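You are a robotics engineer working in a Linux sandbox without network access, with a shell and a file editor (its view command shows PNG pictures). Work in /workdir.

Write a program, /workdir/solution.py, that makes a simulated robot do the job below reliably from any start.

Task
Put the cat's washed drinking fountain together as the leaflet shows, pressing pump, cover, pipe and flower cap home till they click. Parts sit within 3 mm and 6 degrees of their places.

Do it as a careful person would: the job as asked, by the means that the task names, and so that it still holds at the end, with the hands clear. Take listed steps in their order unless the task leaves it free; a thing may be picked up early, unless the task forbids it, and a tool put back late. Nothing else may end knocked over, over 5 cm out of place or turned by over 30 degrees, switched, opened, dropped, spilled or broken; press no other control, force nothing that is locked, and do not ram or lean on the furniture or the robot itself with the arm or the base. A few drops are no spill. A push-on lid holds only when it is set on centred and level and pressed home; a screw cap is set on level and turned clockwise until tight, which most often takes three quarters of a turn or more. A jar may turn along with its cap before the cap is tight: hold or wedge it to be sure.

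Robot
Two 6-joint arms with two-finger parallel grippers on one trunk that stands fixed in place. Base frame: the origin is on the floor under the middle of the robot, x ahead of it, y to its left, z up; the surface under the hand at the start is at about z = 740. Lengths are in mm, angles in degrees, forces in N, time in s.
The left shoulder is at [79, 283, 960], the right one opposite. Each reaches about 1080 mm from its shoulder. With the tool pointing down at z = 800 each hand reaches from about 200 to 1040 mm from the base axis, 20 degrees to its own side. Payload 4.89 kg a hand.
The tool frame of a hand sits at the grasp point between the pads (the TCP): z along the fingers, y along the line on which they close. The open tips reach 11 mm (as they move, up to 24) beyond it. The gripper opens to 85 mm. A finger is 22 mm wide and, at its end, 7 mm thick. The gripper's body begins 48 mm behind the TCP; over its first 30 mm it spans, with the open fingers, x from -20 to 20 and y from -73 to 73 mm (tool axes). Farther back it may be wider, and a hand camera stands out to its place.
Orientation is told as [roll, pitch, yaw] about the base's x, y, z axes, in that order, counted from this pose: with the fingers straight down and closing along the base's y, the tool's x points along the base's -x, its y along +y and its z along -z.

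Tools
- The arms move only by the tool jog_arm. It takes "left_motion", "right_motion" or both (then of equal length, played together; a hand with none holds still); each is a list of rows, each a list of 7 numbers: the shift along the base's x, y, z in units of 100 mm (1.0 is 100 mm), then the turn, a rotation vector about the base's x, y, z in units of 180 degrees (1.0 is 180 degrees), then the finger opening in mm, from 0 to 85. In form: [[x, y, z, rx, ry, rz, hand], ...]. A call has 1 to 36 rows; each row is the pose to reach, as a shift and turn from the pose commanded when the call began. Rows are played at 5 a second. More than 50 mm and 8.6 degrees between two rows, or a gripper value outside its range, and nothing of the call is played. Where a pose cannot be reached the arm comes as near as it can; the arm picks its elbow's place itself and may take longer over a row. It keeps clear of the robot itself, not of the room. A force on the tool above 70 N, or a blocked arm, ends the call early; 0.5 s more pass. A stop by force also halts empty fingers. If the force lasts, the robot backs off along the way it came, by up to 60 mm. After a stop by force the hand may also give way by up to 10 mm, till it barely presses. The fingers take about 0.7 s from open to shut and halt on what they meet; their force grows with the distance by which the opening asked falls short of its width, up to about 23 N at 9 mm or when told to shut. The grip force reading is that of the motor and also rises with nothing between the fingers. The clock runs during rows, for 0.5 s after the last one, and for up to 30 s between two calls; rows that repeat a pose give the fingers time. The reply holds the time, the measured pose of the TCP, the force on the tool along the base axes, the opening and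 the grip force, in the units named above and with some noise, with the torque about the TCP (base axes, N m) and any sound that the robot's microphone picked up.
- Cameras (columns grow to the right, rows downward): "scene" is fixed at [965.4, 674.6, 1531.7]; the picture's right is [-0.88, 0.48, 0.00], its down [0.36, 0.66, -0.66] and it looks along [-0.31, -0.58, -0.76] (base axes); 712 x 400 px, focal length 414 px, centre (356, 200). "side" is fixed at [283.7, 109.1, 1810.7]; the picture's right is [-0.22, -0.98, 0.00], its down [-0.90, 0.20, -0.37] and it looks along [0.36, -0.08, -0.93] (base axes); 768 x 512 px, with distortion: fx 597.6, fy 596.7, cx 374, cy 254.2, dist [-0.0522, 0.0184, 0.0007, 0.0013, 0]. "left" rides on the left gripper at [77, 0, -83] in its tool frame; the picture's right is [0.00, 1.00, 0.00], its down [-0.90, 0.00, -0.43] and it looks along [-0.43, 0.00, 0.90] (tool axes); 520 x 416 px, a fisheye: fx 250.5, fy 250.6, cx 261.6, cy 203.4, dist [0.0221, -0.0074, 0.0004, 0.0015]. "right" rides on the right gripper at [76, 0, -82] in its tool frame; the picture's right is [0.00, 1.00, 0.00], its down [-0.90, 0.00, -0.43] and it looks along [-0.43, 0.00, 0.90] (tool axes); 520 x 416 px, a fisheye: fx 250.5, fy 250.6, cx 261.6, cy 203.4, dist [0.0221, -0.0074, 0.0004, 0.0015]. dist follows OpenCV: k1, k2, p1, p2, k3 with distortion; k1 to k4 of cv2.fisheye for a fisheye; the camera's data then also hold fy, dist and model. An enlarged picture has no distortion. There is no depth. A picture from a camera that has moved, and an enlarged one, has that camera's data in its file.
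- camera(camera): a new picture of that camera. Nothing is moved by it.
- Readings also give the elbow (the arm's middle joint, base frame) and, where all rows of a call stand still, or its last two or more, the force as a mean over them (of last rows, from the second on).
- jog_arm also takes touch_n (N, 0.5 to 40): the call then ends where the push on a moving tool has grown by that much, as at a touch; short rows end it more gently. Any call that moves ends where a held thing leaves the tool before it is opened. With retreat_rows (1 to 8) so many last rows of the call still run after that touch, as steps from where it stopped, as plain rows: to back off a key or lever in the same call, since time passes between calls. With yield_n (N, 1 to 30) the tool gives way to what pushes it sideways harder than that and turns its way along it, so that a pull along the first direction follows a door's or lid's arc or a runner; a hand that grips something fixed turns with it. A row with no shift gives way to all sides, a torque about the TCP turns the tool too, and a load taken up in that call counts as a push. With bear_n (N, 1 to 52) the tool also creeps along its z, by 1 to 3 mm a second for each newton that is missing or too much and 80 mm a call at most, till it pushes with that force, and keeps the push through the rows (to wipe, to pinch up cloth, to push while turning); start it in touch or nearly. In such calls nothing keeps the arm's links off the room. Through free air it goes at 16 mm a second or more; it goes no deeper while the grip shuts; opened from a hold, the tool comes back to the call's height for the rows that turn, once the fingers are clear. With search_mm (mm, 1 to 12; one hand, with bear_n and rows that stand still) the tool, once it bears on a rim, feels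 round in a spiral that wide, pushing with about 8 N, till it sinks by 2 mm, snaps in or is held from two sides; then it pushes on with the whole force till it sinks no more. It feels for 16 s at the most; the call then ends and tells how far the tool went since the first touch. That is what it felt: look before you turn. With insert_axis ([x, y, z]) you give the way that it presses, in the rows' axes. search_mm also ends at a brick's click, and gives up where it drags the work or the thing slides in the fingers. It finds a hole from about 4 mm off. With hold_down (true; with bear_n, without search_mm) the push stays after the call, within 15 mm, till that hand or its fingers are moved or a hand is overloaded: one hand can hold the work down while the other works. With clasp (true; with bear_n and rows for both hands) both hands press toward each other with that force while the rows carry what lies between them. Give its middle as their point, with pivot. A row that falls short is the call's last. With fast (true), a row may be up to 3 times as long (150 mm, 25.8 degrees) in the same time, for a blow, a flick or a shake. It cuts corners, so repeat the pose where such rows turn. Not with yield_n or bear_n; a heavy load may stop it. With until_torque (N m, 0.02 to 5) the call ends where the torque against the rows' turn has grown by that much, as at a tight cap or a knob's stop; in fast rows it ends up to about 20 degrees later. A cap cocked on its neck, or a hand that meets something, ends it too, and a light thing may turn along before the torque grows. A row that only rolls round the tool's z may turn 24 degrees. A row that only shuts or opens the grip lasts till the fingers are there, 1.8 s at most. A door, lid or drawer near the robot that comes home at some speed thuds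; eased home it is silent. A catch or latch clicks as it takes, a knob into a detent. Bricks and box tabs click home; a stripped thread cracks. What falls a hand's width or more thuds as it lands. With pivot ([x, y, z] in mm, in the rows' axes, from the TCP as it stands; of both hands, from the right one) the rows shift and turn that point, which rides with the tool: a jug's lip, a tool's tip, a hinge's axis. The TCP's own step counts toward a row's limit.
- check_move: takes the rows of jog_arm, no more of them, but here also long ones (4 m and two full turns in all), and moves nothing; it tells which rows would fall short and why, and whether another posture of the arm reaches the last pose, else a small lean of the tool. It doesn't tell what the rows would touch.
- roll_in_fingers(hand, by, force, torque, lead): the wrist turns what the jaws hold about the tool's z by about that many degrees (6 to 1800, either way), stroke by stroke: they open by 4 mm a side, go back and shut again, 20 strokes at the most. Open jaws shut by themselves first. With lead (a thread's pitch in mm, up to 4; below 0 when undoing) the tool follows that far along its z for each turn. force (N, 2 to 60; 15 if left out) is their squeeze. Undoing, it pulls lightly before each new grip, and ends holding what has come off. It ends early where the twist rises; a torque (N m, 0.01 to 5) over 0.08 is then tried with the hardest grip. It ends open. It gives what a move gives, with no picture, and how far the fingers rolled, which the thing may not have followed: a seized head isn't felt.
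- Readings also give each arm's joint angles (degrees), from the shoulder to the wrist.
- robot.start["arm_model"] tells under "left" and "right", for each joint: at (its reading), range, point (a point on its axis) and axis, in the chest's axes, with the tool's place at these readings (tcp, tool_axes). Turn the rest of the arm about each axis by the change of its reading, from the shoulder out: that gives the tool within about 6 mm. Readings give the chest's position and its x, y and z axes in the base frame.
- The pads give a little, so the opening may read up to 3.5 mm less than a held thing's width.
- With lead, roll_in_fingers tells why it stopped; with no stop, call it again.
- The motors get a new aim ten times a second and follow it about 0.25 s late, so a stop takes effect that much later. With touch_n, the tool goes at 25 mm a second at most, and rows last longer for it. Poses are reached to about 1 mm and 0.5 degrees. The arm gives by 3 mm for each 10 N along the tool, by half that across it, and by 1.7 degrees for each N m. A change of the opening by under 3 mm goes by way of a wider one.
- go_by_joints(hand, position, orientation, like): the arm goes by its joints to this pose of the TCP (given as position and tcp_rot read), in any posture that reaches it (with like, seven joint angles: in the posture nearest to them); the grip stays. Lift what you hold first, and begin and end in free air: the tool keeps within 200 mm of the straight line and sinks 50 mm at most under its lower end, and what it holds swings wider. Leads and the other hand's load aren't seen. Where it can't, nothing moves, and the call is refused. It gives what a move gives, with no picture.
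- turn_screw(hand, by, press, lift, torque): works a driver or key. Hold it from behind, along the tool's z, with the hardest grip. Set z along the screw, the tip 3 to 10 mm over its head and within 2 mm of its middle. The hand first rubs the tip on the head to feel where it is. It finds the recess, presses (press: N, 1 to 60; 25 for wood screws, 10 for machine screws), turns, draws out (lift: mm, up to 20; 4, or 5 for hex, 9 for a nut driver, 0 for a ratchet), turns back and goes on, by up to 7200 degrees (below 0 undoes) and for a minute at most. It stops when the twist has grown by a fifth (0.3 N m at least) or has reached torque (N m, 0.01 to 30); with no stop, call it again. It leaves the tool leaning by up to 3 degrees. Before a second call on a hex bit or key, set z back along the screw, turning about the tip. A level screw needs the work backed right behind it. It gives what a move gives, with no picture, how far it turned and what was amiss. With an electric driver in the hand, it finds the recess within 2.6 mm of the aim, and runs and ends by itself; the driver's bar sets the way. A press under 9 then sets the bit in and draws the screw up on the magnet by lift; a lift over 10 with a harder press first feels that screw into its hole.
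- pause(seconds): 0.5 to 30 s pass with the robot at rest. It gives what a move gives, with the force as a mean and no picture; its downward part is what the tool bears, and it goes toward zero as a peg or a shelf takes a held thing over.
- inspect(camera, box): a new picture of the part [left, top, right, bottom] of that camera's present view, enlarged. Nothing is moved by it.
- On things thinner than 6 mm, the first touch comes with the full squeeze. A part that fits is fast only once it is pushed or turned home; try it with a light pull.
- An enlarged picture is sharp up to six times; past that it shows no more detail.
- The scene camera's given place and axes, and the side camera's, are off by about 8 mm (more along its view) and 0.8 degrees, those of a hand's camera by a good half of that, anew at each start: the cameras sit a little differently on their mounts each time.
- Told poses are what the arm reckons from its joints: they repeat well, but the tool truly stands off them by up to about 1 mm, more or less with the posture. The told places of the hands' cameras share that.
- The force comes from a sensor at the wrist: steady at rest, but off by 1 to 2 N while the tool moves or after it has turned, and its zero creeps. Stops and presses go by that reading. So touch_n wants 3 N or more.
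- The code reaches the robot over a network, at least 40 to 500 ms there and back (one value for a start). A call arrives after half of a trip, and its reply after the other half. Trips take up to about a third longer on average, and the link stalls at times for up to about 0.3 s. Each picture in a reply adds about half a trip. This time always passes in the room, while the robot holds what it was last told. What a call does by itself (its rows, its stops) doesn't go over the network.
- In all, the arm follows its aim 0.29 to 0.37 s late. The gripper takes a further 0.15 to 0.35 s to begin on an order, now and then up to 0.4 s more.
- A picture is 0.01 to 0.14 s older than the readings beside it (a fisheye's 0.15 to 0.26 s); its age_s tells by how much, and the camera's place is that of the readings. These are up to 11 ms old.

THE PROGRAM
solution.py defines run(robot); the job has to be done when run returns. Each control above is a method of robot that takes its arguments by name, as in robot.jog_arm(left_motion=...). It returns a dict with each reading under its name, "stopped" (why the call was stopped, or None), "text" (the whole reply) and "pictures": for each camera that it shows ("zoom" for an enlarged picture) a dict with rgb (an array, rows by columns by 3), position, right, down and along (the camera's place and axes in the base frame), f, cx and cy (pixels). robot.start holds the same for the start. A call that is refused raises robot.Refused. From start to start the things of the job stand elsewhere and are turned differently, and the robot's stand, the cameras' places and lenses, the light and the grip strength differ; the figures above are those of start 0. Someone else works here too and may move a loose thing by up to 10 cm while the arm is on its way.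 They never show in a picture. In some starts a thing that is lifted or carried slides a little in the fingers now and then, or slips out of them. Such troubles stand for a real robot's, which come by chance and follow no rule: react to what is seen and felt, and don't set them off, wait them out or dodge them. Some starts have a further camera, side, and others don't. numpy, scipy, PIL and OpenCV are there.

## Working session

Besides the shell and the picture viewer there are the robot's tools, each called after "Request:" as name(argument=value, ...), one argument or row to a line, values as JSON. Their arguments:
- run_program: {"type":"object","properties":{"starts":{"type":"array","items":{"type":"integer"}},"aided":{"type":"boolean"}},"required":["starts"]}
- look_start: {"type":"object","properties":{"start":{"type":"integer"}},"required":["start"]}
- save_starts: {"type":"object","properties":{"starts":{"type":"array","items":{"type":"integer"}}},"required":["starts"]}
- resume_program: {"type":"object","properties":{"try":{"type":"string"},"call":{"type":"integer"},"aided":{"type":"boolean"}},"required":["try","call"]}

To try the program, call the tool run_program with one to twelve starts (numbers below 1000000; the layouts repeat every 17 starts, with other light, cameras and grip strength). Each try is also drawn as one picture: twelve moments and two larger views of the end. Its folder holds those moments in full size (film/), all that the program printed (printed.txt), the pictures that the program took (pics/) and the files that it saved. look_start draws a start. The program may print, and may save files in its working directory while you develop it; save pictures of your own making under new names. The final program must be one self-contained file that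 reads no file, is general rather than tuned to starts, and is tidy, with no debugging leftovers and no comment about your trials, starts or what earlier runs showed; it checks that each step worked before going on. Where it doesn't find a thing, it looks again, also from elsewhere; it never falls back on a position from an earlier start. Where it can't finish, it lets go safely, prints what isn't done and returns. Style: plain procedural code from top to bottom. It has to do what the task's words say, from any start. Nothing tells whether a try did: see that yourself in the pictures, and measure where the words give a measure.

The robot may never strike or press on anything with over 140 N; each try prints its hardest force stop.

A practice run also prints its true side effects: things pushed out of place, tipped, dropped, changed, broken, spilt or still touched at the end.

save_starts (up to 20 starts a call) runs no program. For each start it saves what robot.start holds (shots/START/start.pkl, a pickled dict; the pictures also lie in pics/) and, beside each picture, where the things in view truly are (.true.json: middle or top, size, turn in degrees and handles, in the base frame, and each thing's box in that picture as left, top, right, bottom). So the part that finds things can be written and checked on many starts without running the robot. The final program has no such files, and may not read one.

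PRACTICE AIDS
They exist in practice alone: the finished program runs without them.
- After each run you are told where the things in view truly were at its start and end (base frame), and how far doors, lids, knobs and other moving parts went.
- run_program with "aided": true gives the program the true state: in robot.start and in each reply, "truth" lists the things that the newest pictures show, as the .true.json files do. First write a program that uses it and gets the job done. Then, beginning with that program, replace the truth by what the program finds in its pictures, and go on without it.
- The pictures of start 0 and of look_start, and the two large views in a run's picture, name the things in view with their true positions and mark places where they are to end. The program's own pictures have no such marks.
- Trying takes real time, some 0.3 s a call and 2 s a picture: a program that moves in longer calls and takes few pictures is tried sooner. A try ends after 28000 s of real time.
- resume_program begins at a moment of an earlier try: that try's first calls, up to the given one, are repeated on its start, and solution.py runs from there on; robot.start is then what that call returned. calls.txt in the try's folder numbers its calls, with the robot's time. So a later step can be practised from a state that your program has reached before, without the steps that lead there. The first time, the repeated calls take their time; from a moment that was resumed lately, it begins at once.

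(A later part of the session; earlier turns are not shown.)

```bash
cd /workdir; cat src/3_vision.py src/4_find.py
```

```text
# ---------------------------------------------------------------- pictures

def told_camera(picture):
    axes = np.column_stack([picture["right"], picture["down"], picture["along"]])
    return frame(picture["position"], Rotation.from_matrix(axes).as_matrix())


def new_view(picture, camera, tool=None, opening=None):
    """A picture with its camera's pose and, for a hand camera, the hand that stands in its way."""
    return {"picture": picture, "camera": camera, "tool": tool, "opening": opening, "fields": {},
            "image": cv2.GaussianBlur(picture["rgb"].astype(np.float32), (0, 0), 0.7)}


def lens_pixels(picture, local):
    x, y, z = np.moveaxis(local, -1, 0)
    r = np.maximum(np.hypot(x, y), 1e-9)
    fisheye = picture.get("model") == "fisheye"
    t = np.arctan2(r, z) if fisheye else r / np.maximum(z, 0.2 * r)
    terms = picture.get("dist", ())[:4 if fisheye else 2]
    scale = t * (1 + sum(k * np.minimum(t, 1.3) ** (2 * i + 2) for i, k in enumerate(terms))) / r
    return np.stack([picture["cx"] + picture["f"] * x * scale,
                     picture["cy"] + picture.get("fy", picture["f"]) * y * scale], -1)


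def pixels(view, points):
    return lens_pixels(view["picture"], carry(inverse(view["camera"]), points))


def pixel_size(view, point):
    return np.linalg.norm(point - view["camera"][:3, 3]) / view["picture"]["f"]


def in_sight(view, points):
    """Which points lie in the picture and clear of the hand."""
    picture, uv = view["picture"], pixels(view, points)
    seen = ((uv > 3) & (uv < np.array(picture["rgb"].shape[1::-1]) - 3)).all(-1)
    if picture.get("model") == "fisheye":
        seen &= np.linalg.norm(uv - [picture["cx"], picture["cy"]], axis=-1) < 1.05 * picture["f"]
    if view["tool"] is not None:
        back = inverse(view["tool"])
        seen &= ~hidden_by_hand(view["opening"], carry(back, points), carry(back, view["camera"][:3, 3]))
    return seen


def sample(image, uv):
    at = (uv - 0.5).astype(np.float32)
    return cv2.remap(image, at[..., 0], at[..., 1], cv2.INTER_LINEAR, borderMode=cv2.BORDER_REPLICATE)


def from_above(view, points):
    """The picture laid out on a grid of points, and where it shows them."""
    return sample(view["image"], pixels(view, points)), in_sight(view, points)


def edge_field(image, floor=1.5):
    """Sharp edges as complex numbers: strength up to one, at twice the angle of their normal."""
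    gx, gy = cv2.Sobel(image, cv2.CV_32F, 1, 0) / 8, cv2.Sobel(image, cv2.CV_32F, 0, 1) / 8
    field = (gx * gx - gy * gy).mean(-1) + 2j * (gx * gy).mean(-1)
    slope = np.sqrt(abs(field))
    ridge = np.maximum(slope - cv2.GaussianBlur(slope, (0, 0), 2.0) - 0.2, 0)
    return field / (abs(field) + 1e-6) * ridge / (ridge + floor)


def blurred(field, sigma):
    return cv2.GaussianBlur(field.real, (0, 0), sigma) + 1j * cv2.GaussianBlur(field.imag, (0, 0), sigma)


def shown_edges(view, kind, pose, others=(), every=1):
    """A part's visible edge points (its own frame), their pixels and their normals in the picture."""
    eye = view["camera"][:3, 3]
    edges = outline(kind, carry(inverse(pose), eye), every)
    points = carry(pose, edges[:, :3])
    seen = in_sight(view, points)
    for other, other_pose in others:
        back = inverse(other_pose)
        seen &= ~hidden_by(SHAPES[other]["profile"], carry(back, points), carry(back, eye))
    share, edges, uv = seen.sum() / max(len(seen), 1), edges[seen], pixels(view, points[seen])
    cells = np.floor(uv * pixel_size(view, pose[:3, 3]) / (0.9 * every ** 0.5)) @ [1, 10000]
    apart = np.unique(cells, return_index=True)[1]
    edges, uv = edges[apart], uv[apart]
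    along = unit(pixels(view, carry(pose, edges[:, :3] + 0.05 * edges[:, 3:])) - uv)
    return edges[:, :3], uv, along[:, ::-1] * [-1, 1], share


def nearest_edges(view, uv, normals, reach):
    """For each pixel: how far along its normal a like-running edge lies, and how clear that is."""
    steps = np.arange(-int(reach) - 2.0, int(reach) + 3.0)
    line = uv[:, None] + steps[:, None] * normals[:, None]
    aside = 1.5 * normals[:, None, ::-1] * [-1, 1]
    before, centre, after = (sample(view["image"], line + k * aside) for k in (-1, 0, 1))
    mean = (before + centre + after) / 3
    slope = np.linalg.norm(mean[:, 2:] - mean[:, :-2], axis=2) / 3.46
    crosswise = np.linalg.norm(after - before, axis=2)[:, 2:-2] / 5.2
    peak = slope[:, 1:-1]
    clear = (peak >= slope[:, :-2]) & (peak > slope[:, 2:]) & (peak > 1.3) & (crosswise < 0.4 * peak + 0.4)
    strength = np.where(clear, peak / (peak + 2.5), 0)
    best = (strength ** 2 * np.exp(-1.4 * (steps[2:-2] / reach) ** 2)).argmax(1)
    rows = np.arange(len(uv))
    a, b, c = (slope[rows, best + k] for k in range(3))
    offset = steps[best + 2] + np.clip(0.5 * (a - c) / np.minimum(a - 2 * b + c, -1e-6), -1, 1)
    return offset, strength[rows, best]


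def solve(misses, values, weights, scale, spreads):
    """Robust least squares for values that are expected within their spreads of zero."""
    now = misses(values)
    slopes = np.column_stack([(misses(values + 1e-3 * e) - now) / 1e-3 for e in np.eye(len(values))])
    prior, step = 1 / np.square(spreads), np.zeros(len(values))
    for _ in range(4):
        trust = weights / (1 + ((now + slopes @ step) / scale) ** 2) / scale ** 2
        step = -np.linalg.solve(slopes.T @ (slopes * trust[:, None]) + np.diag(prior),
                                slopes.T @ (trust * now) + prior * values)
    return values + step


def matches(view, kind, pose, reach, others=()):
    """Pairs a part's edge points with the picture's edges within reach (pixels)."""
    points, uv, normals, _ = shown_edges(view, kind, pose, others)
    if len(points) < 12:
        return np.zeros((0, 3)), np.zeros((0, 2)), np.zeros((0, 2)), np.zeros(0)
    offset, strength = nearest_edges(view, uv, normals, reach)
    return points, uv + offset[:, None] * normals, normals, strength


def refine(view, kind, pose, spreads, reaches, others=(), values=np.zeros(6)):
    """Pulls a pose onto the picture's edges. Spreads: shift along and turn about x, y and z."""
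    middle = middle_of(kind, pose)

    def moved(v):
        return shifted(turned_about(pose, middle, v[3:]), v[:3])

    for reach in reaches:
        reach = max(reach / pixel_size(view, middle), 1.6)
        points, found, normals, strength = matches(view, kind, moved(values), reach, others)
        if strength.sum() < 5:
            break
        values = solve(lambda v: ((pixels(view, carry(moved(v), points)) - found) * normals).sum(1),
                       values, strength * min(1, 60 / strength.sum()), reach / 3, spreads)
    return moved(values)


def support(view, kind, pose, others=()):
    """The share of a part's edges that the picture bears out, from 0 to 1."""
    points, uv, normals, share = shown_edges(view, kind, pose, others)
    if len(points) < 12:
        return 0.0
    near = max(0.2 / pixel_size(view, pose[:3, 3]), 0.7)
    offset, strength = nearest_edges(view, uv, normals, 1.5 * near)
    return np.mean(np.sqrt(strength) * np.exp(-0.5 * (offset / near) ** 2)) * min(1, share / 0.3)


def edges_at(view, grain, point):
    """The view's edge field with pixels of about that size, and by how much it is shrunk."""
    shrink = max(1, round(grain / pixel_size(view, point)))
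    if shrink not in view["fields"]:
        small = cv2.resize(view["image"], None, fx=1 / shrink, fy=1 / shrink, interpolation=cv2.INTER_AREA)
        view["fields"][shrink] = blurred(edge_field(small), 1.0).astype(np.complex64)
    return view["fields"][shrink], shrink


def search(view, kind, guesses, within, others=()):
    """Slides each guessed pose along x and y over the picture's edges; gives scores and poses, best first."""
    centre = middle_of(kind, guesses[0])
    field, shrink = edges_at(view, np.clip(span_of(kind) / 40, 0.5, 1.5), centre)
    pad = int(within / pixel_size(view, centre) / shrink) + 1
    windows = np.lib.stride_tricks.sliding_window_view(np.pad(field, pad + 1), (2 * pad + 1,) * 2)
    flat = np.eye(3)[:2]
    per_mm = pixels(view, centre + flat) - pixels(view, centre)
    found = []
    for guess in guesses:
        _, uv, normals, share = shown_edges(view, kind, guess, others, every=3)
        if len(uv) < 8:
            continue
        column, row = (uv / shrink).astype(int).T + 1
        phase = ((normals[:, 0] - 1j * normals[:, 1]) ** 2).astype(np.complex64)
        score = np.tensordot(phase, windows[row, column], 1).real / len(uv) * min(1, share / 0.5)
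        best = np.array(np.unravel_index(score.argmax(), score.shape))[::-1]
        found.append((score.max(), shifted(guess, np.linalg.solve(per_mm.T, (best - pad) * shrink) @ flat)))
    return sorted(found, key=lambda fit: -fit[0])


def snap(view, kind, pose, spreads, others=()):
    pose = refine(view, kind, pose, spreads, (2.0, 1.5, 1.1, 0.8, 0.5, 0.35, 0.35), others)
    return support(view, kind, pose, others), pose


def polish(view, kind, fit, spreads, others=()):
    """Hops out of a fit that has caught on a neighbour of the right edge."""
    for _ in range(3):
        start = fit
        sight = middle_of(kind, fit[1]) - view["camera"][:3, 3]
        hops = [sight / SHAPES[kind]["radius"], view["camera"][:3, 0], view["camera"][:3, 1]]
        for hop in hops + [-h for h in hops]:
            pose = refine(view, kind, start[1], spreads, (0.7, 0.7, 0.5, 0.35), others, np.r_[1.2 * hop, 0, 0, 0])
            fit = max(fit, (support(view, kind, pose, others), pose), key=lambda f: f[0])
        if fit[0] < start[0] + 0.02:
            break
    return fit


def best_fit(view, kind, guesses, within, spreads, others=()):
    """Searches round the guesses and refines; gives the support and the pose."""
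    rough = [pose for _, pose in search(view, kind, guesses, within, others)[:4]]
    fits = [snap(view, kind, pose, spreads, others) for pose in guesses[:1] + rough]
    return polish(view, kind, max(fits, key=lambda fit: fit[0]), spreads, others)


def fit_mount(views, bowl):
    """From views of the bowl: how a hand camera stands off its told pose, and the bowl's pose."""
    told = [view["camera"] for view in views]
    spreads = np.r_[[5] * 3, [0.5] * 3, [20] * 3, [0.25] * (3 * len(views))]

    def bowl_in(v, i):
        true = told[i] @ frame(v[:3], turn(v[3:6]))
        return told[i] @ inverse(true) @ shifted(bowl, v[6:9] + v[9 + 3 * i:12 + 3 * i])

    def misses(v):
        return np.concatenate([((pixels(views[i], carry(bowl_in(v, i), points)) - found) * normals).sum(1)
                               for i, (points, found, normals, _) in enumerate(pairs)])

    values = np.zeros(len(spreads))
    pairs = [matches(view, "bowl", view["bowl"], 2) for view in views]
    for scale in (30, 8, 2, 1, 0.6, 0.6, 0.5, 0.5):
        values = solve(misses, values, 0.2 * np.concatenate([pair[3] for pair in pairs]), scale, spreads)
        if scale <= 2:
            pairs = [matches(view, "bowl", bowl_in(values, i), 3 * scale) for i, view in enumerate(views)]
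    quality = min(support(view, "bowl", bowl_in(values, i)) for i, view in enumerate(views))
    return frame(values[:3], turn(values[3:6])), shifted(bowl, values[6:9]), quality


def tealness(rgb):
    r, g, b = np.moveaxis(rgb, -1, 0)
    return np.clip((np.minimum(g, b + 10) - r) / (g + 20) * 5 - 0.2, 0, 1) * (b < 1.35 * g + 10)


def bowl_places(views):
    """Where a teal disc of the bowl's size shows in the views, the likeliest first."""
    points = grid(np.arange(150, 1200, 6.0), np.arange(-900, 900, 6.0), TABLE_Z + 55)
    radius = np.linalg.norm(grid(*[np.arange(-126, 127, 6.0)] * 2, 0), axis=-1)
    disc, rim = radius < 80, (radius > 100) & (radius < 125)
    score = np.zeros(points.shape[:2], np.float32)
    for view in views:
        image, seen = from_above(view, points)
        teal = (tealness(image) * seen).astype(np.float32)
        score += np.maximum(cv2.filter2D(teal, -1, disc / disc.sum() - rim / rim.sum()), 0)
    peaks = (score == ndimage.maximum_filter(score, 21)) & (score > 0.1)
    return [np.r_[p[:2], TABLE_Z + BOARD_SIZE[2]] for p in points[peaks][np.argsort(-score[peaks])][:3]]


def fit_board(views, bowl):
    """The grey board under the bowl on the wooden table: x to its right end, y to its back."""
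    cell = 4.0
    steps = np.arange(-680, 681, cell)
    points = grid(bowl[0, 3] + steps, bowl[1, 3] + steps, bowl[2, 3])
    wood, count = np.zeros(points.shape[:2]), np.zeros(points.shape[:2])
    for view in views:
        image, seen = from_above(view, points)
        warmth = (image[..., 0] - image[..., 2]) / (image.sum(-1) + 30)
        near = seen & (np.linalg.norm(points - bowl[:3, 3], axis=-1) < 150) & (tealness(image) < 0.1)
        if near.sum() > 100:
            wood += seen * np.clip((warmth - np.percentile(warmth[near], 35)) / 0.04 - 1, -1, 1)
            count += seen
    wood = (wood / np.maximum(count, 1)).astype(np.float32)
    offsets = grid(*[np.arange(-448, 449, cell)] * 2, 0)

    def placed(yaw):
        outside = (abs(offsets @ turn([0, 0, yaw]))[..., :2] - BOARD_SIZE[:2] / 2).max(-1)
        strips = (np.sign(outside) * (abs(outside) < 16)).astype(np.float32)
        score = cv2.matchTemplate(wood, strips, cv2.TM_CCORR) / abs(strips).sum()
        row, column = np.array(np.unravel_index(score.argmax(), score.shape)) + len(offsets) // 2
        return score.max(), yaw, points[row, column]

    rough = max(map(placed, np.arange(0, 180, 3.0)), key=lambda p: p[0])
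    score, yaw, centre = max(map(placed, rough[1] + np.arange(-2, 2.1, 0.25)), key=lambda p: p[0])
    if toward(yaw + 90) @ centre < 0:
        yaw += 180
    return score, frame(centre, turn([0, 0, wrap(yaw)]))


def refine_board(views, board):
    """Pulls the board's outline onto the edges in sharper views."""
    x, y, _ = BOARD_SIZE / 2
    rim = trace([(x, y, 0), (-x, y, 0), (-x, -y, 0), (x, -y, 0), (x, y, 0)], 6.0)
    outward = np.cross(rim[:, 3:], UP)

    def moved(v):
        return board @ frame([v[0], v[1], 0], turn([0, 0, v[2]]))

    values = np.zeros(3)
    for reach in (9, 5, 3):
        pairs = []
        for view in views:
            flank = ((carry(inverse(board), view["camera"][:3, 3]) - rim[:, :3]) * outward).sum(1) > 0
            points = rim[:, :3] - np.outer(flank, UP) * BOARD_SIZE[2]
            seen = in_sight(view, carry(moved(values), points))
            if seen.sum() > 8:
                uv, ahead = (pixels(view, carry(moved(values), points + k * rim[:, 3:])[seen]) for k in (0, 1))
                normals = unit(ahead - uv)[:, ::-1] * [-1, 1]
                offset, strength = nearest_edges(view, uv, normals, reach / pixel_size(view, view["aim"]))
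                pairs.append((view, points[seen], uv + offset[:, None] * normals, normals, strength))
        values = solve(lambda v: np.concatenate([((pixels(view, carry(moved(v), points)) - found) * normals).sum(1)
                                                 for view, points, found, normals, _ in pairs]),
                       values, np.concatenate([pair[4] for pair in pairs]), reach / 2, (8, 8, 1))
    return moved(values)

# ---------------------------------------------------------------- finding loose parts

RESTING = (5, 5, 2, 4, 4, 8)


def beyond_board(board, points):
    """How far points lie outside the board's ends and outside its long sides."""
    return abs(carry(inverse(board), points)[..., :2]) - BOARD_SIZE[:2] / 2


def ground_under(board, points):
    return board[2, 3] - BOARD_SIZE[2] * (beyond_board(board, points).max(-1) > 0)


def side_stances(kind):
    """The tilts at which a part can lie on its side or on its head."""
    edges = SHAPES[kind]["edges"]
    section = np.column_stack([np.hypot(edges[:, 0], edges[:, 1]), edges[:, 2]])
    hull = cv2.convexHull(np.vstack([section, section * [-1, 1]]).astype(np.float32))[:, 0]
    tilts = []
    for a, b in zip(hull, np.roll(hull, -1, 0)):
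        tilt, foot = heading(b - a) % 360, ([0, SHAPES[kind]["height"] / 2] - a) @ unit(b - a)
        if 30 < tilt <= (100 if kind in REVERSIBLE else 180) and -1 < foot < np.linalg.norm(b - a) + 1 \
                and np.linalg.norm(b - a) > 0.3 * SHAPES[kind]["radius"]:
            tilts += [tilt] * all(abs(tilt - other) > 8 for other in tilts)
    return tilts


def resting_poses(board, kind, point, fallen=False):
    """The ways in which a part may rest near a point: upright, aslant on the board's edge or fallen over."""
    part, beyond = SHAPES[kind], beyond_board(board, point)
    top, table = board[2, 3], board[2, 3] - BOARD_SIZE[2]
    levels = [top] * bool(beyond.max() < 14) + [table] * bool(beyond.max() > -6)
    stances = [(np.zeros(3), level) for level in levels]
    for axis in np.flatnonzero(abs(beyond - 6) < part["radius"] + 4):
        outward = board[:3, axis] * np.sign(carry(inverse(board), point)[axis])
        least = np.degrees(np.arcsin(BOARD_SIZE[2] / 2 / part["radius"]))
        stances += [(tilt * np.cross(UP, outward), table) for tilt in least * np.array([1, 1.4, 1.8, 2.3]) if tilt < 52]
    if fallen:
        stances += [(tilt * toward(way), level) for level in levels for tilt in side_stances(kind)
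                    for way in range(0, 360, 15 if tilt < 170 else 360)]
    spins = max(1, round(np.radians(part["period"]) * part["radius"] / 4.5))
    poses = []
    for lean, level in stances:
        for spin in np.arange(spins) * part["period"] / spins:
            axes = turn(lean) @ turn([0, 0, spin])
            foot = np.r_[point[:2] - axes[:2, 2] * part["height"] / 2, level - (part["edges"][:, :3] @ axes[2]).min()]
            poses.append(frame(foot, axes))
    return poses


def looks_like(view, kind, point):
    """Whether a coloured part's hue shows near a point."""
    if SHAPES[kind]["hue"] is None:
        return True
    least, greatest, vivid = SHAPES[kind]["hue"]
    steps = np.linspace(-1, 1, 31) * (SHAPES[kind]["radius"] + 8)
    hsv = cv2.cvtColor(from_above(view, point + grid(steps, steps, 0))[0] / 255, cv2.COLOR_RGB2HSV)
    return np.mean((hsv[..., 0] > least) & (hsv[..., 0] < greatest) & (hsv[..., 1] > vivid)) > 0.02


def covers(parts, view, point):
    """Whether one of the parts stands where the view shows a point."""
    for kind, pose in parts:
        hull = cv2.convexHull(pixels(view, carry(pose, SHAPES[kind]["edges"][:, :3])).astype(np.float32))
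        if cv2.pointPolygonTest(hull, tuple(map(float, pixels(view, point))), False) > 0:
            return True
    return False


def busy_spots(board, views):
    """Points over the table round which edges run all ways, each with the view that shows it best."""
    ends = BOARD_SIZE[:2] / 2 + 130
    points = carry(board, grid(np.arange(-ends[0], ends[0], 2.0), np.arange(-ends[1], ends[1] - 60, 2.0), 10))
    middles, energies = [], []
    for view in views:
        field, shrink = edges_at(view, 0.7, view["aim"])
        sigma = 8.0 / shrink / pixel_size(view, view["aim"])
        energy = cv2.GaussianBlur(abs(field), (0, 0), sigma) - abs(blurred(field, sigma))
        seen = ndimage.binary_erosion(in_sight(view, points), iterations=4)
        energies.append(sample(energy, pixels(view, points) / shrink) * seen)
        middles.append(ndimage.distance_transform_edt(seen))
    spots = []
    for view, energy, middle in zip(views, energies, middles):
        peaks = (energy == ndimage.maximum_filter(energy, 15)) & (energy > 0.065)
        spots += [(view, point) for point in points[peaks & (middle > 0.75 * np.max(middles, 0))]]
    return spots


def find_parts(board, views, wanted, known):
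    """Looks in the views for the wanted kinds (one entry for each piece), away from the known parts."""
    found, missing, spots = [], list(wanted), busy_spots(board, views)
    for kinds, fallen in ((("tray", "lid"), False), (SHAPES, False), (SHAPES, True)):
        spots = [(view, point) for view, point in spots if not covers(known + found, view, point)]
        fits = []
        for kind in set(kinds) & set(missing):
            rough = []
            for view, point in spots:
                if looks_like(view, kind, point):
                    guesses = resting_poses(board, kind, along_sight(view, kind, point), fallen)
                    rough += [(*fit, view) for fit in search(view, kind, guesses, min(14 + 0.6 * span_of(kind), 36))[:2]]
            for _, pose, view in sorted(rough, key=lambda fit: -fit[0])[:4 + 4 * missing.count(kind)]:
                fits.append((*snap(view, kind, pose, RESTING), kind, view))
                note('cand', kind, fallen, round(_, 2), round(fits[-1][0], 2), middle_of(kind, pose).round())  #DBG
        for score, pose, kind, view in sorted(fits, key=lambda fit: -fit[0]):
            if kind in missing and score > 0.36 and not overlaps(known + found, kind, pose):
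                found.append((kind, pose))
                missing.remove(kind)
                note('found', kind, round(score, 2), middle_of(kind, pose).round(), round(tilt_of(pose)))  #DBG
    return found


def along_sight(view, kind, point):
    """The point on the same line of sight at the height where a standing part shows most edges."""
    sight = point - view["camera"][:3, 3]
    return point + sight / sight[2] * (0.75 * SHAPES[kind]["height"] - 10)


def overlaps(parts, kind, pose):
    return any(np.linalg.norm((middle_of(kind, pose) - middle_of(other, place))[:2])
               < max(SHAPES[kind]["radius"], SHAPES[other]["radius"]) for other, place in parts)
```

```bash
cd /workdir; cat src/6_plan.py
```

```text
# ---------------------------------------------------------------- choosing a grip

# Width where it is held; heights over its foot of the fingertips and of the top of the wall that they hold.
GRIPS = {"motor": (39.9, 8, 22), "impeller": (21.9, 17.5, 24), "cover": (39.7, 3, 15), "sleeve": (58.7, 10, 29),
         "pipe": (18, 52, 83), "tray": (27.9, 10, 18.2), "pod": (45.8, 6.5, 14.2), "lid": (29.9, 11, 25),
         "collar": (26, 4, 14), "ring": (26, 4, 14), "cap": (25.9, 2.5, 11)}
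NO_POINTS = np.zeros((0, 3))
CAMERA_BOXES = np.array([[(0, -14, -135), (62, 14, -88)], [(56, -21, -122), (102, 21, -70)]])


def built(job, kind):
    return next((pose for name, pose in job["built"] if name == kind), None)


def all_but(job, *poses):
    """All things on the table but those at the given poses."""
    return [(kind, pose) for kind, pose in job["built"] + job["loose"] + job["pegs"]
            if not any(pose is other for other in poses)]


def tip_on_axis(height, yaw, pitch, aside, opening):
    """The tool in a part's frame, with a point of its tips' end on the part's axis; aside is toward the low corner."""
    axes = turn([0, 0, yaw]) @ turn([0, pitch, 0]) @ DOWN_AXES
    return frame(height * UP - axes @ [-np.sign(pitch) * aside, 0, tip_reach(opening)], axes)


def grip_pose(kind, yaw, pitch, aside):
    """The tool in a part's frame, pitched about the line on which the fingers close."""
    width, height, top = GRIPS[kind]
    rise = (11 - aside) * abs(np.sin(np.radians(pitch)))
    return tip_on_axis(min(height + rise, top - 4), yaw, pitch, aside, width)


def skin_of(parts, near):
    """Points all over those of the parts that are near a point."""
    points = np.vstack([carry(pose, SHAPES[kind]["skin"]) for kind, pose in parts] + [NO_POINTS])
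    return points[np.linalg.norm(points - near, axis=1) < 190]


def gap_to(points, tool, boxes):
    """The least gap, up to 8 mm, between points and the hand on its way in along its own axis."""
    local, gap = carry(inverse(tool), points).T, 8.0
    for low, high in boxes:
        x, y, z = local[:, local[2] < high[2] + gap]
        beyond = np.array([np.maximum(low[0] - x, x - high[0]), np.maximum(low[1] - y, y - high[1]), z - high[2]])
        gap = np.sqrt(np.square(beyond.clip(0)).sum(0).min(initial=gap ** 2))
    return gap


def crowding(job, hand, tool, openings, own, others):
    """A cost for how near the hand comes to the part it takes, other parts, the ground, leaflet and robot."""
    board = job["board"]
    boxes = np.concatenate([hand_boxes(opening) for opening in openings] + [CAMERA_BOXES])
    corners = carry(tool, np.concatenate([np.where(pick, boxes[:, 0], boxes[:, 1]) for pick in np.ndindex(2, 2, 2)]))
    wrist = posture(job["arms"][hand], tool)[3]
    outer = np.vstack([corners, wrist - 55 * UP + 30 * board[:3, 1], wrist + 60 * board[:3, 1]])
    behind = carry(inverse(board), outer)
    leaflet = 160 + 0.35 * behind[:, 2] - behind[:, 1]
    leaflet = np.maximum(leaflet + max(carry(inverse(board), tool[:3, 3])[1] - 115, 0), behind[:, 2] - 275).min()
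    robot = np.maximum(outer[:, 0] - 175, outer[:, 2] - TABLE_Z - 100).min()
    ground = min((outer[:, 2] - ground_under(board, outer)).min(), gap_to(job["rim"], tool, boxes))
    if min(leaflet, robot) < 0 or ground < 1.2 or gap_to(own, tool, hand_boxes(openings[0])) < 0.7:
        return np.inf
    gap = gap_to(others, tool, boxes)
    return 3 * max(7 - gap, 0) + 2 * max(2.5 - ground, 0) + 0.2 * max(25 - leaflet, 0) if gap >= 1 else np.inf


def strain(arm, *tools):
    """A cost for poses near the ends of an arm's reach."""
    if not all(reaches(arm, tool) for tool in tools):
        return np.inf
    _, rolls, stretches, _ = zip(*(posture(arm, tool) for tool in tools))
    return 200 * max(max(stretches) - 0.94, 0) + 100 * max(0.3 - min(stretches), 0) + 0.02 * max(np.abs(rolls))


def hover_over(grasp):
    back = -grasp[:3, 2]
    return shifted(grasp, back * np.clip((TRAVEL_Z - grasp[2, 3]) / back[2], 60, 190))


def best_setting(job, hand, kind, grip, seats, roll, others):
    """The cheapest way to set a gripped part on one of the seats: cost, tool pose and seat."""
    arm, width = job["arms"][hand], GRIPS[kind][0]
    tools = [seat @ grip for seat in seats]
    costs = [strain(arm, tool, raised(tool)) + 0.02 * abs(posture(arm, tool)[1] - roll) for tool in tools]
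    options = [(np.inf, None, None)]
    for i in np.argsort(costs):
        if costs[i] == np.inf or len(options) > 4:
            break
        cost = costs[i] + crowding(job, hand, tools[i], (width + 9, width), NO_POINTS, others)
        options += [(cost, tools[i], seats[i])] * bool(cost < np.inf)
    return min(options, key=lambda option: option[0])


def grips_for(kind, pose, most_pitch):
    """Grips on a part as it rests, each with a cost, in the part's frame."""
    downhill = heading(pose[2, :3]) if tilt_of(pose) > 5 else 0
    grips = []
    for pitch in range(-most_pitch, most_pitch + 1, 8):
        usual = min(abs(pitch) / 3.5, 11)
        for aside in (usual, usual / 2, 0) if tilt_of(pose) > 30 and pitch else (usual,):
            grips += [(0.5 * abs(pitch), grip_pose(kind, downhill + yaw, pitch, aside)) for yaw in range(0, 360, 15)]
    if kind in REVERSIBLE:
        grips += [(cost, end_over_end(kind) @ grip) for cost, grip in grips]
    return grips


def end_over_end(kind):
    return frame(SHAPES[kind]["height"] * UP, turn([180, 0, 0]))


def plan_grip(job, kind, pose, seats, most_pitch):
    """The hand, grasp and opening with which a part is best taken and brought to one of the seats, or None."""
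    width, others = GRIPS[kind][0], all_but(job, pose)
    own, near = skin_of([(kind, pose)], pose[:3, 3]), skin_of(others, pose[:3, 3])
    round_seat = skin_of(others, seats[0][:3, 3])
    options = []
    for cost, grip in grips_for(kind, pose, most_pitch):
        grasp = pose @ grip
        lean = angle_between(-grasp[:3, 2], UP)
        for hand, arm in job["arms"].items() if lean < 62 else ():
            effort = 0.25 * lean + strain(arm, grasp, hover_over(grasp), raised(hover_over(grasp)), raised(grasp))
            options.append((cost + effort + 3 * (hand != job["hand"]), hand, grip))
    plans, best = [], np.inf
    for cost, hand, grip in sorted(options, key=lambda option: option[0]):
        if cost >= best or len(plans) > 14:
            break
        grasp = pose @ grip
        tight, play = min((14 - play + crowding(job, hand, grasp, (width + play, width), own, near), play)
                          for play in (14, 8))
        if cost + tight < best:
            upright = end_over_end(kind) if grip[2, 2] > 0 else np.eye(4)
            roll = posture(job["arms"][hand], grasp)[1]
            total = cost + tight + best_setting(job, hand, kind, upright @ grip, seats, roll, round_seat)[0]
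            plans += [{"cost": total, "hand": hand, "grasp": grasp, "opening": width + play, "seen": pose,
                       "pose": pose @ upright}] * bool(total < np.inf)
            best = min(best, total)
    return min(plans, key=lambda plan: plan["cost"], default=None)


def plan_press(job, kind):
    """The hand, tool pose and opening with which the fingertips come down on a built part.

    They come down shut, but on the cover they stand astride its nozzle, and lean away from the pipe.
    """
    pose, opening, height = built(job, kind), 0, SHAPES[kind]["height"]
    if kind == "cover":
        opening, height = 23, 15.9
    leaning = kind == "cover" and built(job, "pipe") is not None
    others = skin_of(all_but(job, pose), pose[:3, 3])
    options = []
    for hand, arm in job["arms"].items():
        for yaw in range(0, 360, 15):
            for pitch in (28, -28, 33, -33) if leaning else (0,):
                tool = frame(pose[:3, 3]) @ tip_on_axis(height, yaw, pitch, 11, opening)
                cost = strain(arm, tool, raised(tool)) + 3 * (hand != job["hand"])
                if cost < np.inf:
                    cost += crowding(job, hand, shifted(tool, 2 * UP), (opening,), NO_POINTS, others)
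                options.append((cost, hand, tool))
    cost, hand, tool = min(options, key=lambda option: option[0])
    if cost == np.inf:
        raise RuntimeError(f"no finger gets at the {kind} to press it")
    return hand, tool, opening


def spun(place, step=15):
    return [place @ frame(axes=turn([0, 0, spin])) for spin in range(0, 360, step)]


def clear_spots(job, kind, others):
    """Up to three places on the board with room for a part, within easy reach."""
    x, y, _ = BOARD_SIZE / 2 - SHAPES[kind]["radius"] - 4
    points = carry(job["board"], grid(np.arange(-x, x, 8), np.arange(-y, y, 8), 0)).reshape(-1, 3)
    room = np.min([np.linalg.norm((points - middle_of(name, pose))[:, :2], axis=1)
                   - (span_of(name) if tilt_of(pose) > 10 else SHAPES[name]["radius"]) for name, pose in others], 0)
    room -= SHAPES[kind]["radius"]
    merit = np.minimum(room, 45) - 0.08 * np.linalg.norm(points - carry(job["board"], [60, -30, 0]), axis=1)
    spots = []
    for i in np.argsort(-merit):
        if room[i] > 5 and len(spots) < 3 and all(np.linalg.norm(points[i] - spot) > 80 for spot in spots):
            spots.append(points[i])
    return [frame(spot, job["board"][:3, :3]) for spot in spots]
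```

```bash
cd /workdir; cat src/7_work.py
```

```text
# ---------------------------------------------------------------- taking bearings

def nearest_hand(job, point):
    return min(HANDS, key=lambda hand: np.linalg.norm(job["arms"][hand]["base"] - point))


def calibrate(job, hand, bowl):
    """Learns how a hand's camera sits on its mount, from four sides of the bowl; gives the bowl's pose or None."""
    arm, views = job["arms"][hand], []
    arm["correction"] = np.eye(4)
    for angles in ((-80, 0, 0), (0, 0, 20), (0, -10, -20), (80, 0, 0)):
        travel(job, hand, vantage(arm, middle_of("bowl", bowl), 280, *angles))
        view = look_at(job, hand, middle_of("bowl", bowl), 115)
        guesses = [shifted(bowl, rise * UP) for rise in (0, -8, -4, 4, 8)]
        score, view["bowl"] = best_fit(view, "bowl", guesses, 35, (10, 10, 10, 1, 1, 1))
        note('bowl view', round(score, 2))  #DBG
        if score < 0.2:
            return None
        bowl = frame(np.r_[view["bowl"][:2, 3], bowl[2, 3]])
        views.append(view)
    arm["correction"], bowl, quality = fit_mount(views, bowl)
    note('calibrated', hand, arm['correction'][:3, 3], turn_vector(arm['correction'][:3, :3]), bowl[:3, 3], quality)  #DBG
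    return bowl if quality > 0.36 else None


def take_bearings(job):
    """Finds the bowl, calibrates both hand cameras on it and finds the board."""
    pictures = {name: job["robot"].camera(camera=name)["pictures"][name] if job["setbacks"] else picture
                for name, picture in job["robot"].start["pictures"].items()}
    views = [hand_view(job, name, picture) if name in HANDS else new_view(picture, told_camera(picture))
             for name, picture in pictures.items()]
    for point in bowl_places(views):
        first = nearest_hand(job, point)
        bowl = calibrate(job, HANDS[first == "left"], frame(point))
        bowl = bowl if bowl is None else calibrate(job, first, bowl)
        if bowl is not None:
            travel(job, first, vantage(job["arms"][first], bowl[:3, 3] - [40, 0, 0], 430))
            score, job["board"] = fit_board([look_wide(job, first)], bowl)
            note('board', score, job['board'][:3, 3], heading(job['board'][:3, 0]))  #DBG
            job["built"] = [("bowl", frame(bowl[:3, 3], job["board"][:3, :3]))]
            return
    for hand in HANDS:
        park(job, hand)
    raise RuntimeError("the bowl wasn't found")


def look_over(job, point, yaw):
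    """Four sharp views of the table round a point."""
    hand = nearest_hand(job, point)
    travel(job, hand, vantage(job["arms"][hand], point, 400, yaw))
    return [look_at(job, hand, point + job["board"][:3, :2] @ (x, y), 145) for x in (-80, 80) for y in (-90, 90)]


def survey(job):
    """Looks over the table for all parts that aren't built in, each time from other places."""
    along, across, yaw = ((0, -20, 0), (40, -50, 35), (-40, 20, -35))[job["surveys"] % 3]
    points = [carry(job["board"], [x + along, across, 0]) for x in (-320, 0, 320)]
    points.sort(key=lambda point: nearest_hand(job, point) != job["hand"])
    views = [view for point in points for view in look_over(job, point, yaw)]
    if job["surveys"] == 0:
        x, y, _ = BOARD_SIZE / 2
        job["board"] = refine_board(views, job["board"])
        job["rim"] = carry(job["board"], trace([(x, y, 0), (-x, y, 0), (-x, -y, 0), (x, -y, 0), (x, y, 0)], 4)[:, :3])
        job["built"] = [("bowl", frame(built(job, "bowl")[:3, 3], job["board"][:3, :3]))]
    job["loose"] = find_parts(job["board"], views, ORDER[len(job["built"]) - 1:], job["built"] + job["pegs"])
    job["surveys"], job["astray"] = job["surveys"] + 1, False
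    for view in views: snapshot(view, job['loose'], 'survey')  #DBG
    checkpoint(job, 'survey')  #DBG


def sight_fountain(job, hand, mate, in_hand=()):
    """Corrects the poses of the built parts, and closely that of one of them; gives how far the fountain was off."""
    large = "bowl" if built(job, "lid") is None else "lid"

    def others(kind):
        return all_but(job, built(job, kind)) + list(in_hand)

    for radius, within in ((105, 8), (220, 120)):
        view = look_at(job, hand, middle_of(large, built(job, large)) + 20 * UP, radius)
        score, pose = best_fit(view, large, [built(job, large)], within, (3, 3, 1.5, 0.15, 0.15, 1),
                               others(large) if within < 10 else in_hand)
        snapshot(view, [(large, pose)], f'sight {large} {score:.2f}')  #DBG
        if score > 0.33:
            break
    else:
        raise RuntimeError("the fountain isn't where it was")
    shift = pose[:3, 3] - built(job, large)[:3, 3]
    note('sight', large, round(score, 2), shift, pose[:3, 3])  #DBG
    job["built"] = [(kind, shifted(place, shift)) for kind, place in job["built"]]
    if mate != large and np.linalg.norm(shift) < 6:
        guess, top = built(job, mate), SHAPES[mate]["height"] * UP
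        view = look_at(job, hand, carry(guess, top), SHAPES[mate]["radius"] + 14)
        score, pose = best_fit(view, mate, [guess], 3, (1, 1, 0.15, 0.3, 0.3, 2), others(mate))
        off = (carry(pose, top) - carry(guess, top)) * [1, 1, 0]
        note('mate', mate, round(score, 2), carry(pose, SHAPES[mate]['height'] * UP) - carry(guess, SHAPES[mate]['height'] * UP), swing(UP, pose[:3, 2]))  #DBG
        snapshot(view, [(mate, pose)], f'mate {mate} {score:.2f}')  #DBG
        if score > 0.25 and np.linalg.norm(off) < (1.5 if mate == "tray" else 4):
            pose = standing(guess[:3, 3] + off, pose)
            job["built"] = [(kind, pose if kind == mate else place) for kind, place in job["built"]]
    return np.linalg.norm(shift)


# ---------------------------------------------------------------- taking a part

def follow(tool, old, new):
    """Moves a tool pose along with a part, leaving the part's spin aside."""
    return shifted(turned_about(tool, old[:3, 3], swing(old[:3, 2], new[:3, 2])), new[:3, 3] - old[:3, 3])


def look_at_loose(job, hand, kind, pose):
    """A close fit of a loose part near where it was seen."""
    middle, others = middle_of(kind, pose), all_but(job)
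    view = look_at(job, hand, middle, span_of(kind) + 18)
    resting = resting_poses(job["board"], kind, middle, tilt_of(pose) > 55)
    guesses = [pose] + [guess for guess in resting if guess[:3, 2] @ pose[:3, 2] > 0.5]
    score, pose = best_fit(view, kind, guesses, 13, RESTING, others)
    if tilt_of(pose) < np.degrees(3.5 / SHAPES[kind]["radius"]):
        level = turned_about(pose, middle_of(kind, pose), swing(pose[:3, 2], UP))
        fit = snap(view, kind, level, (3, 3, 1.5, 0.1, 0.1, 5), others)
        score, pose = fit if fit[0] > score - 0.1 else (score, pose)
    note('loose', kind, round(score, 2), pose[:3, 3], round(tilt_of(pose), 1))  #DBG
    snapshot(view, [(kind, pose)], f'loose {kind} {score:.2f}')  #DBG
    if score < 0.36:
        raise RuntimeError(f"the {kind} isn't where it was")
    return pose


def holds(job, hand, kind):
    return -5 < job["reply"][hand + "_gripper_width"] - GRIPS[kind][0] < 3


def look_in_hand(job):
    """Finds the pose of the held part in the tool frame."""
    hand, kind, held = job["hand"], job["load"], job["held"]
    if not holds(job, hand, kind):
        raise RuntimeError(f"the {kind} has slipped")
    pads, fits = np.array([0, 0, tip_reach(GRIPS[kind][0]) - 4]), []
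    for spread in (1, 2.5):
        view = look_at(job, hand, middle_of(kind, tool_of(job, hand) @ held), span_of(kind) + 9 * spread)
        view.update(camera=inverse(view["tool"]) @ view["camera"], tool=np.eye(4))
        guesses = [shifted(turned_about(held, pads, [0, pitch * spread, 0]), [0, 0, slide * spread])
                   for pitch in (0, -5, 5, -11, 11, -18, 18) for slide in (0, -2.5, 2.5, 5)]
        fits.append(best_fit(view, kind, guesses, 7 * spread, IN_FINGERS))
        snapshot(view, [(kind, fits[-1][1])], f'held {kind} {fits[-1][0]:.2f}')  #DBG
        if fits[-1][0] > 0.45:
            break
    score, seen = max(fits, key=lambda fit: fit[0])
    note('held', kind, round(score, 2), seen[:3, 3], 'moved', seen[:3, 3] - held[:3, 3], swing(held[:3, 2], seen[:3, 2]))  #DBG
    if score < 0.3:
        raise RuntimeError(f"the {kind} doesn't show in the fingers")
    job["held"] = seen


def choose_grip(job, kind, poses, seats):
    """The easiest grip on one of some parts: for one of the seats or, failing that, for a clear spot."""
    goals = [(seats, 32)] * bool(seats) + [(spun(spot), 56) for spot in clear_spots(job, kind, all_but(job, *poses[:1]))]
    for places, most_pitch in goals:
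        plans = [plan_grip(job, kind, pose, places, most_pitch) for pose in poses]
        if any(plans):
            return min(filter(None, plans), key=lambda plan: plan["cost"])
    job["astray"] = True
    raise RuntimeError(f"there is no way to grip the {kind}")


def take(job, kind, plan):
    """Goes to a part, grips it and lifts it. Till that has worked, the part counts as astray."""
    hand, grasp, pose = plan["hand"], plan["grasp"], plan["pose"]
    note('plan', kind, hand, round(plan['cost'], 1), 'lean', round(angle_between(-grasp[:3, 2], UP)), 'pitch', round(angle_between(-grasp[:3, 2], pose[:3, 2])), plan['opening'])  #DBG
    job["loose"] = [part for part in job["loose"] if part[1] is not plan["seen"]]
    job["astray"], job["arms"][hand]["opening"] = True, 85.0
    travel(job, hand, hover_over(grasp))
    for near in (False, True):
        if near:
            job["arms"][hand]["opening"] = min(plan["opening"], 85)
            move(job, hand, shifted(grasp, -(SHAPES[kind]["height"] - GRIPS[kind][1] + 22) * grasp[:3, 2]))
        seen = look_at_loose(job, hand, kind, pose)
        grasp, pose = follow(grasp, pose, seen), seen
    way = grasp[:3, 2]
    distance = (grasp[:3, 3] - tool_of(job, hand)[:3, 3]) @ way - 8
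    move(job, hand, shifted(grasp, -distance * way))
    if feel_along(job, hand, way, distance, 3, 7):
        raise RuntimeError(f"the fingers met something on their way to the {kind}")
    held = inverse(tool_of(job, hand)) @ pose
    set_fingers(job, hand, 0, 5)
    note('gripped', kind, job['reply'][hand + '_gripper_width'], job['reply'][hand + '_gripper_force'], 'miss', tool_of(job, hand)[:3, 3] - grasp[:3, 3])  #DBG
    if not holds(job, hand, kind):
        raise RuntimeError(f"the fingers missed the {kind}")
    job.update(load=kind, held=held, astray=False, misses=0)
    if kind == "pipe" and tilt_of(pose) < 5 and not job["pegs"]:
        job["pegs"] = [("peg", frame(pose[:3, 3]))]
    move(job, hand, shifted(tool_of(job, hand), 20 * UP), pace=8)
    move(job, hand, raised(tool_of(job, hand)))
    look_in_hand(job)


def let_go(job):
    """Opens the fingers a little, lifts them clear and opens them wide."""
    hand = job["hand"]
    set_fingers(job, hand, job["reply"][hand + "_gripper_width"] + 9.5, 5)
    job["load"] = None
    move(job, hand, raised(tool_of(job, hand)))
    set_fingers(job, hand, 85)


def set_aside(job):
    """Puts the held part down on a clear spot: upright if the hand can, else as it hangs."""
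    hand, kind, held = job["hand"], job["load"], job["held"]
    tool, spots = tool_of(job, hand), clear_spots(job, kind, all_but(job))
    if not spots:
        raise RuntimeError(f"there is no room for the {kind}")
    roll = posture(job["arms"][hand], tool)[1]
    for spot in spots:
        _, setting, seat = best_setting(job, hand, kind, inverse(held), spun(spot), roll,
                                        skin_of(all_but(job), spot[:3, 3]))
        if setting is not None:
            break
    else:
        setting = frame(spots[0][:3, 3], tool_axes(yaw_and_lean(tool)[0]))
        lowest = min(carry(setting @ held, SHAPES[kind]["skin"])[:, 2].min(), setting[2, 3] - 24)
        setting, seat = shifted(setting, (spots[0][2, 3] - lowest) * UP), None
    note('aside', kind, setting[:3, 3], seat is not None)  #DBG
    travel(job, hand, shifted(setting, 25 * UP))
    for _ in range(2):
        if feel_along(job, hand, -UP, 30, 1.5, 6):
            break
    job["loose"] += [(kind, seat)] * (seat is not None)
    job["astray"] |= seat is None
    let_go(job)


# ---------------------------------------------------------------- putting a part in

# The part that it goes onto, and heights of its foot over the board: where the two meet, where it is
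# let go and where it is home. Motor and cover are pushed till they click. A side force of little over
# 1 N on the top of the pipe pops the cover off, so the last parts are let go early and slide home.
SEATS = {"motor": ("bowl", 9.8, 0, 6), "impeller": ("motor", 32, 16.5, 14), "cover": ("motor", 32, 22, 28),
         "sleeve": ("cover", 44, 12, 10), "pipe": ("cover", 55, 48, 44), "tray": ("pipe", 128, 53.5, 52),
         "pod": ("tray", 60, 56.5, 55), "lid": ("pipe", 128, 67.5, 66), "collar": ("pipe", 128, 126.5, 92),
         "ring": ("pipe", 128, 126.5, 106), "cap": ("pipe", 128, 126.8, 121)}
LIGHT_TOUCH, FIRM_TOUCH = 0.55, 2.5
IN_FINGERS = (4, 1, 4, 2, 8, 5)


def pockets(job):
    return [carry(built(job, "tray"), toward(angle) * POCKET_RADIUS) for angle in (90, 210, 330)]


def seats_for(job, kind):
    """The poses in which the next part of a kind may be let go."""
    base = shifted(built(job, "bowl"), max(SEATS[kind][2:]) * UP)
    places = [base]
    if kind == "pod":
        places = [frame(np.r_[pocket[:2], base[2, 3]]) for pocket in pockets(job)]
        places = [place for place in places if not overlaps([p for p in job["built"] if p[0] == "pod"], kind, place)]
    return [seat for place in places for seat in spun(place, SHAPES[kind]["period"] if kind in KEYED else 15)]


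def setting_for(tool, held, kind, seat):
    """The tool pose nearest to the given one that has the held part on the seat."""
    axes = (tool @ held)[:3, :3]
    axes = turn(swing(axes[:, 2], seat[:3, 2])) @ axes
    if kind in KEYED:
        axes = axes @ turn([0, 0, wrap(heading(axes.T @ seat[:3, 0]), SHAPES[kind]["period"])])
    return frame(seat[:3, 3], axes) @ inverse(held)


def sighting_pose(job, setting):
    """A pose near the way down from which the camera sees past the held part to its mate."""
    hand, kind, held = job["hand"], job["load"], job["held"]
    arm, mate = job["arms"][hand], SEATS[kind][0]
    top = max(carry(pose, SHAPES[name]["skin"])[:, 2].max() for name, pose in all_but(job))
    above = shifted(setting, (top + 14 + 12 * job["misses"] - (setting @ held)[2, 3]) * UP)
    options = [(-1, above)]
    for distance in np.array([0.5, 1, 1.3]) * (SHAPES[kind]["radius"] + 28):
        for tool in (shifted(above, distance * toward(angle)) for angle in range(0, 360, 30)):
            if crowding(job, hand, tool, (GRIPS[kind][0],), NO_POINTS, NO_POINTS) + strain(arm, tool) < np.inf \
                    and carry(inverse(job["board"]), tool[:3, 3])[1] + SHAPES[kind]["radius"] < 185:
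                view = {"picture": arm["lens"], "camera": tool @ arm["mount"], "tool": tool, "opening": GRIPS[kind][0]}
                of_mate, of_bowl = (shown_edges(view, name, built(job, name), [(kind, tool @ held)], 3)[3]
                                    for name in (mate, "bowl"))
                options.append((min(of_mate, 0.95) + 0.5 * of_bowl - distance / 500, tool))
    return max(options, key=lambda option: option[0])[1]


def mouth_for(job, kind, seat):
    """The seat, centred on the mate's mouth as that was last seen, and at the board's height."""
    mouths = pockets(job) if kind == "pod" else [built(job, SEATS[kind][0])[:3, 3]]
    mouth = min(mouths, key=lambda point: np.linalg.norm(point - seat[:3, 3]))
    return frame(np.r_[mouth[:2], built(job, "bowl")[2, 3]], seat[:3, :3])


def line_up(job, goal):
    """Brings the held part to a pose, and looks that it hasn't slid in the fingers meanwhile."""
    hand, kind = job["hand"], job["load"]
    start = shifted(setting_for(tool_of(job, hand), job["held"], kind, goal), 16 * UP)
    move(job, hand, shifted(start, max(tool_of(job, hand)[2, 3] - start[2, 3], 0) * UP), start)
    look_in_hand(job)
    for _ in range(4):
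        before = job["held"]
        settle(job, hand, setting_for(tool_of(job, hand), before, kind, goal))
        look_in_hand(job)
        slide = (tool_of(job, hand) @ job["held"] - tool_of(job, hand) @ before)[:3, 3]
        if np.linalg.norm(slide * [1, 1, 0.5]) < 0.45 and angle_between(before[:3, 2], job["held"][:3, 2]) < 1.2:
            return
    raise RuntimeError(f"the {kind} doesn't stay still in the fingers")


def put_in(job):
    """Sets the held part in its place."""
    hand, kind = job["hand"], job["load"]
    mate, entry, release, home = SEATS[kind]
    seats, roll = seats_for(job, kind), posture(job["arms"][hand], tool_of(job, hand))[1]
    _, setting, seat = best_setting(job, hand, kind, inverse(job["held"]), seats, roll,
                                    skin_of(all_but(job), seats[0][:3, 3]))
    if setting is None:
        return set_aside(job)
    travel(job, hand, sighting_pose(job, setting))
    if sight_fountain(job, hand, mate, [(kind, tool_of(job, hand) @ job["held"])]) >= 6:
        return None
    mouth, start = mouth_for(job, kind, seat), entry + 2 * STEP
    line_up(job, shifted(mouth, start * UP))
    note('above', kind, (tool_of(job, hand) @ job['held'])[:3, 3] - mouth[:3, 3] - entry * UP)  #DBG
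    job["pushed"] = kind
    felt_to = release if entry - release < 11 else entry - 3 * STEP
    force, side_force = (2.5, LIGHT_TOUCH) if mate == "pipe" else (10 if release < home else 5, FIRM_TOUCH)
    height = start - ease_down(job, hand, start - felt_to, force, side_force)
    if height > max(felt_to, home + 1) + 0.1 and kind not in job["clicked"]:
        raise RuntimeError(f"the {kind} doesn't go in")
    if felt_to > release:
        feel_along(job, hand, -UP, height - release, 2.5, 7)
    note('down', kind, (tool_of(job, hand) @ job['held'])[:3, 3] - mouth[:3, 3] - home * UP)  #DBG
    pose = standing(mouth[:3, 3] + home * UP, tool_of(job, hand) @ job["held"])
    job["astray"] = True
    let_go(job)
    check_placed(job, kind, pose, max(release - home, 0))
    job["astray"] = False
    checkpoint(job, kind)  #DBG


def check_placed(job, kind, home, drop):
    """Looks that a part is home, if need be from other sides; a part that isn't counts as loose again."""
    hand, fits = job["hand"], []
    guesses = [shifted(home, rise * UP) for rise in np.arange(0, drop + 7, 3)]
    for yaw in (None, 60, -60):
        if yaw:
            travel(job, hand, vantage(job["arms"][hand], middle_of(kind, home), 270, yaw))
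        view = look_at(job, hand, middle_of(kind, home), span_of(kind) + 12 + drop / 2)
        fits.append(best_fit(view, kind, guesses, 5, (1, 1, 2, 2, 2, 5), job["built"]))
        score, pose = fits[-1]
        spin = wrap(heading(pose[:3, 0]) - heading(job["board"][:3, 0]), SHAPES[kind]["period"]) if kind in KEYED else 0
        note('placed', kind, round(score, 2), pose[:3, 3] - home[:3, 3], round(tilt_of(pose), 1), round(spin, 1))  #DBG
        snapshot(view, [(kind, pose)], f'placed {kind} {score:.2f}')  #DBG
        if score > 0.33 and np.linalg.norm(pose[:3, 3] - home[:3, 3]) < 2.7 and max(tilt_of(pose), abs(spin)) < 4.5:
            job["built"].append((kind, home))
            return
    if kind in job["clicked"]:
        job["built"].append((kind, home))
        return
    score, pose = max(fits, key=lambda fit: fit[0])
    if score > 0.4:
        job["loose"].append((kind, pose))
        job["astray"] = False
    raise RuntimeError(f"the {kind} isn't in its place")


def press_home(job, kind):
    """Presses a built part with the fingertips till it clicks, and leaves it at once."""
    hand, tool, opening = plan_press(job, kind)
    arm, before = job["arms"][hand], built(job, kind)
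    arm["opening"] = 85.0
    travel(job, hand, raised(tool))
    if sight_fountain(job, hand, kind) >= 6:
        return
    tool = shifted(tool, built(job, kind)[:3, 3] - before[:3, 3])
    set_fingers(job, hand, opening, 4)
    move(job, hand, raised(tool), shifted(tool, 12 * UP), pace=20)
    # A loaded arm gives way outward; the press slants inward by as much.
    way = -UP - 0.085 * toward(posture(arm, tool)[0])
    jog(job, hand, [shifted(tool, -distance * way) for distance in (9, 6, 3.5, 3.5)])
    job["pushed"] = kind
    ease_down(job, hand, 15 * STEP, 16, LIGHT_TOUCH if kind in ("pipe", "cap") else FIRM_TOUCH, way)
    jog(job, hand, [shifted(arm["aim"], -(48 if opening == 0 else 15) * way)] * 2)
    move(job, hand, raised(tool_of(job, hand)))
    checkpoint(job, 'pressed_' + kind)  #DBG
    if kind not in job["clicked"]:
        raise RuntimeError(f"the {kind} didn't click")


# ---------------------------------------------------------------- the job

def unfastened(job):
    return [kind for kind, _ in job["built"] if kind in WEAKEST_FIRST and kind not in job["clicked"]]


def still_to_do(job):
    return [f"press the {kind} home" for kind in unfastened(job)] \
        + [f"put in the {kind}" for kind in ORDER[max(len(job["built"]) - 1, 0):]]


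def back_off(job):
    """After a setback: lifts the hand clear, with the part if it still has it."""
    hand = job["hand"]
    job["misses"] += 1
    if job["load"] and holds(job, hand, job["load"]):
        move(job, hand, raised(tool_of(job, hand)), pace=10)
    else:
        job["astray"] |= bool(job["load"])
        let_go(job)
    job["stumbled"] = False


def next_step(job):
    """Does the one thing that is next."""
    slack, placed = unfastened(job), len(job["built"]) - 1
    if job["stumbled"]:
        back_off(job)
    elif not job["built"]:
        take_bearings(job)
    elif job["load"]:
        (set_aside if slack or job["misses"] > 2 else put_in)(job)
    elif job["astray"]:
        survey(job)
    elif slack and (placed <= ORDER.index("tray") or slack[0] == "cap"):
        press_home(job, slack[0])
    elif slack:
        kind, pose = job["built"][-1]
        plan = choose_grip(job, kind, [pose], [])
        job["built"].pop()
        take(job, kind, plan)
    else:
        kind = ORDER[placed]
        poses = [pose for name, pose in job["loose"] if name == kind]
        if not poses:
            job["astray"] = True
            raise RuntimeError(f"the {kind} wasn't found")
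        take(job, kind, choose_grip(job, kind, poses, seats_for(job, kind)))


def run(robot):
    job = {"robot": robot, "reply": robot.start, "arms": {hand: new_arm(robot.start, hand) for hand in HANDS},
           "built": [], "loose": [], "pegs": [], "clicked": set(), "pushed": None, "hand": HANDS[0], "load": None,
           "astray": True, "stumbled": False, "misses": 0, "surveys": 0, "setbacks": 0}
    restore(job)  #DBG
    for _ in range(150):
        if not still_to_do(job) or job["setbacks"] > 7 or ("cap" in job["clicked"] and unfastened(job)):
            break
        try:
            next_step(job)
        except (RuntimeError, robot.Refused) as trouble:
            print("Setback:", trouble)
            note('SETBACK', trouble)  #DBG
            job.update(stumbled=True, setbacks=job["setbacks"] + 1)
            checkpoint(job, 'setback')  #DBG
    try:
        if job["stumbled"]:
            back_off(job)
        if job["load"]:
            set_aside(job)
        for hand in HANDS:
            park(job, hand)
    except (RuntimeError, robot.Refused) as trouble:
        print("The hands couldn't be taken clear:", trouble)
    print("Not done: " + ", ".join(still_to_do(job)) if still_to_do(job) else "The fountain is put together.")
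```

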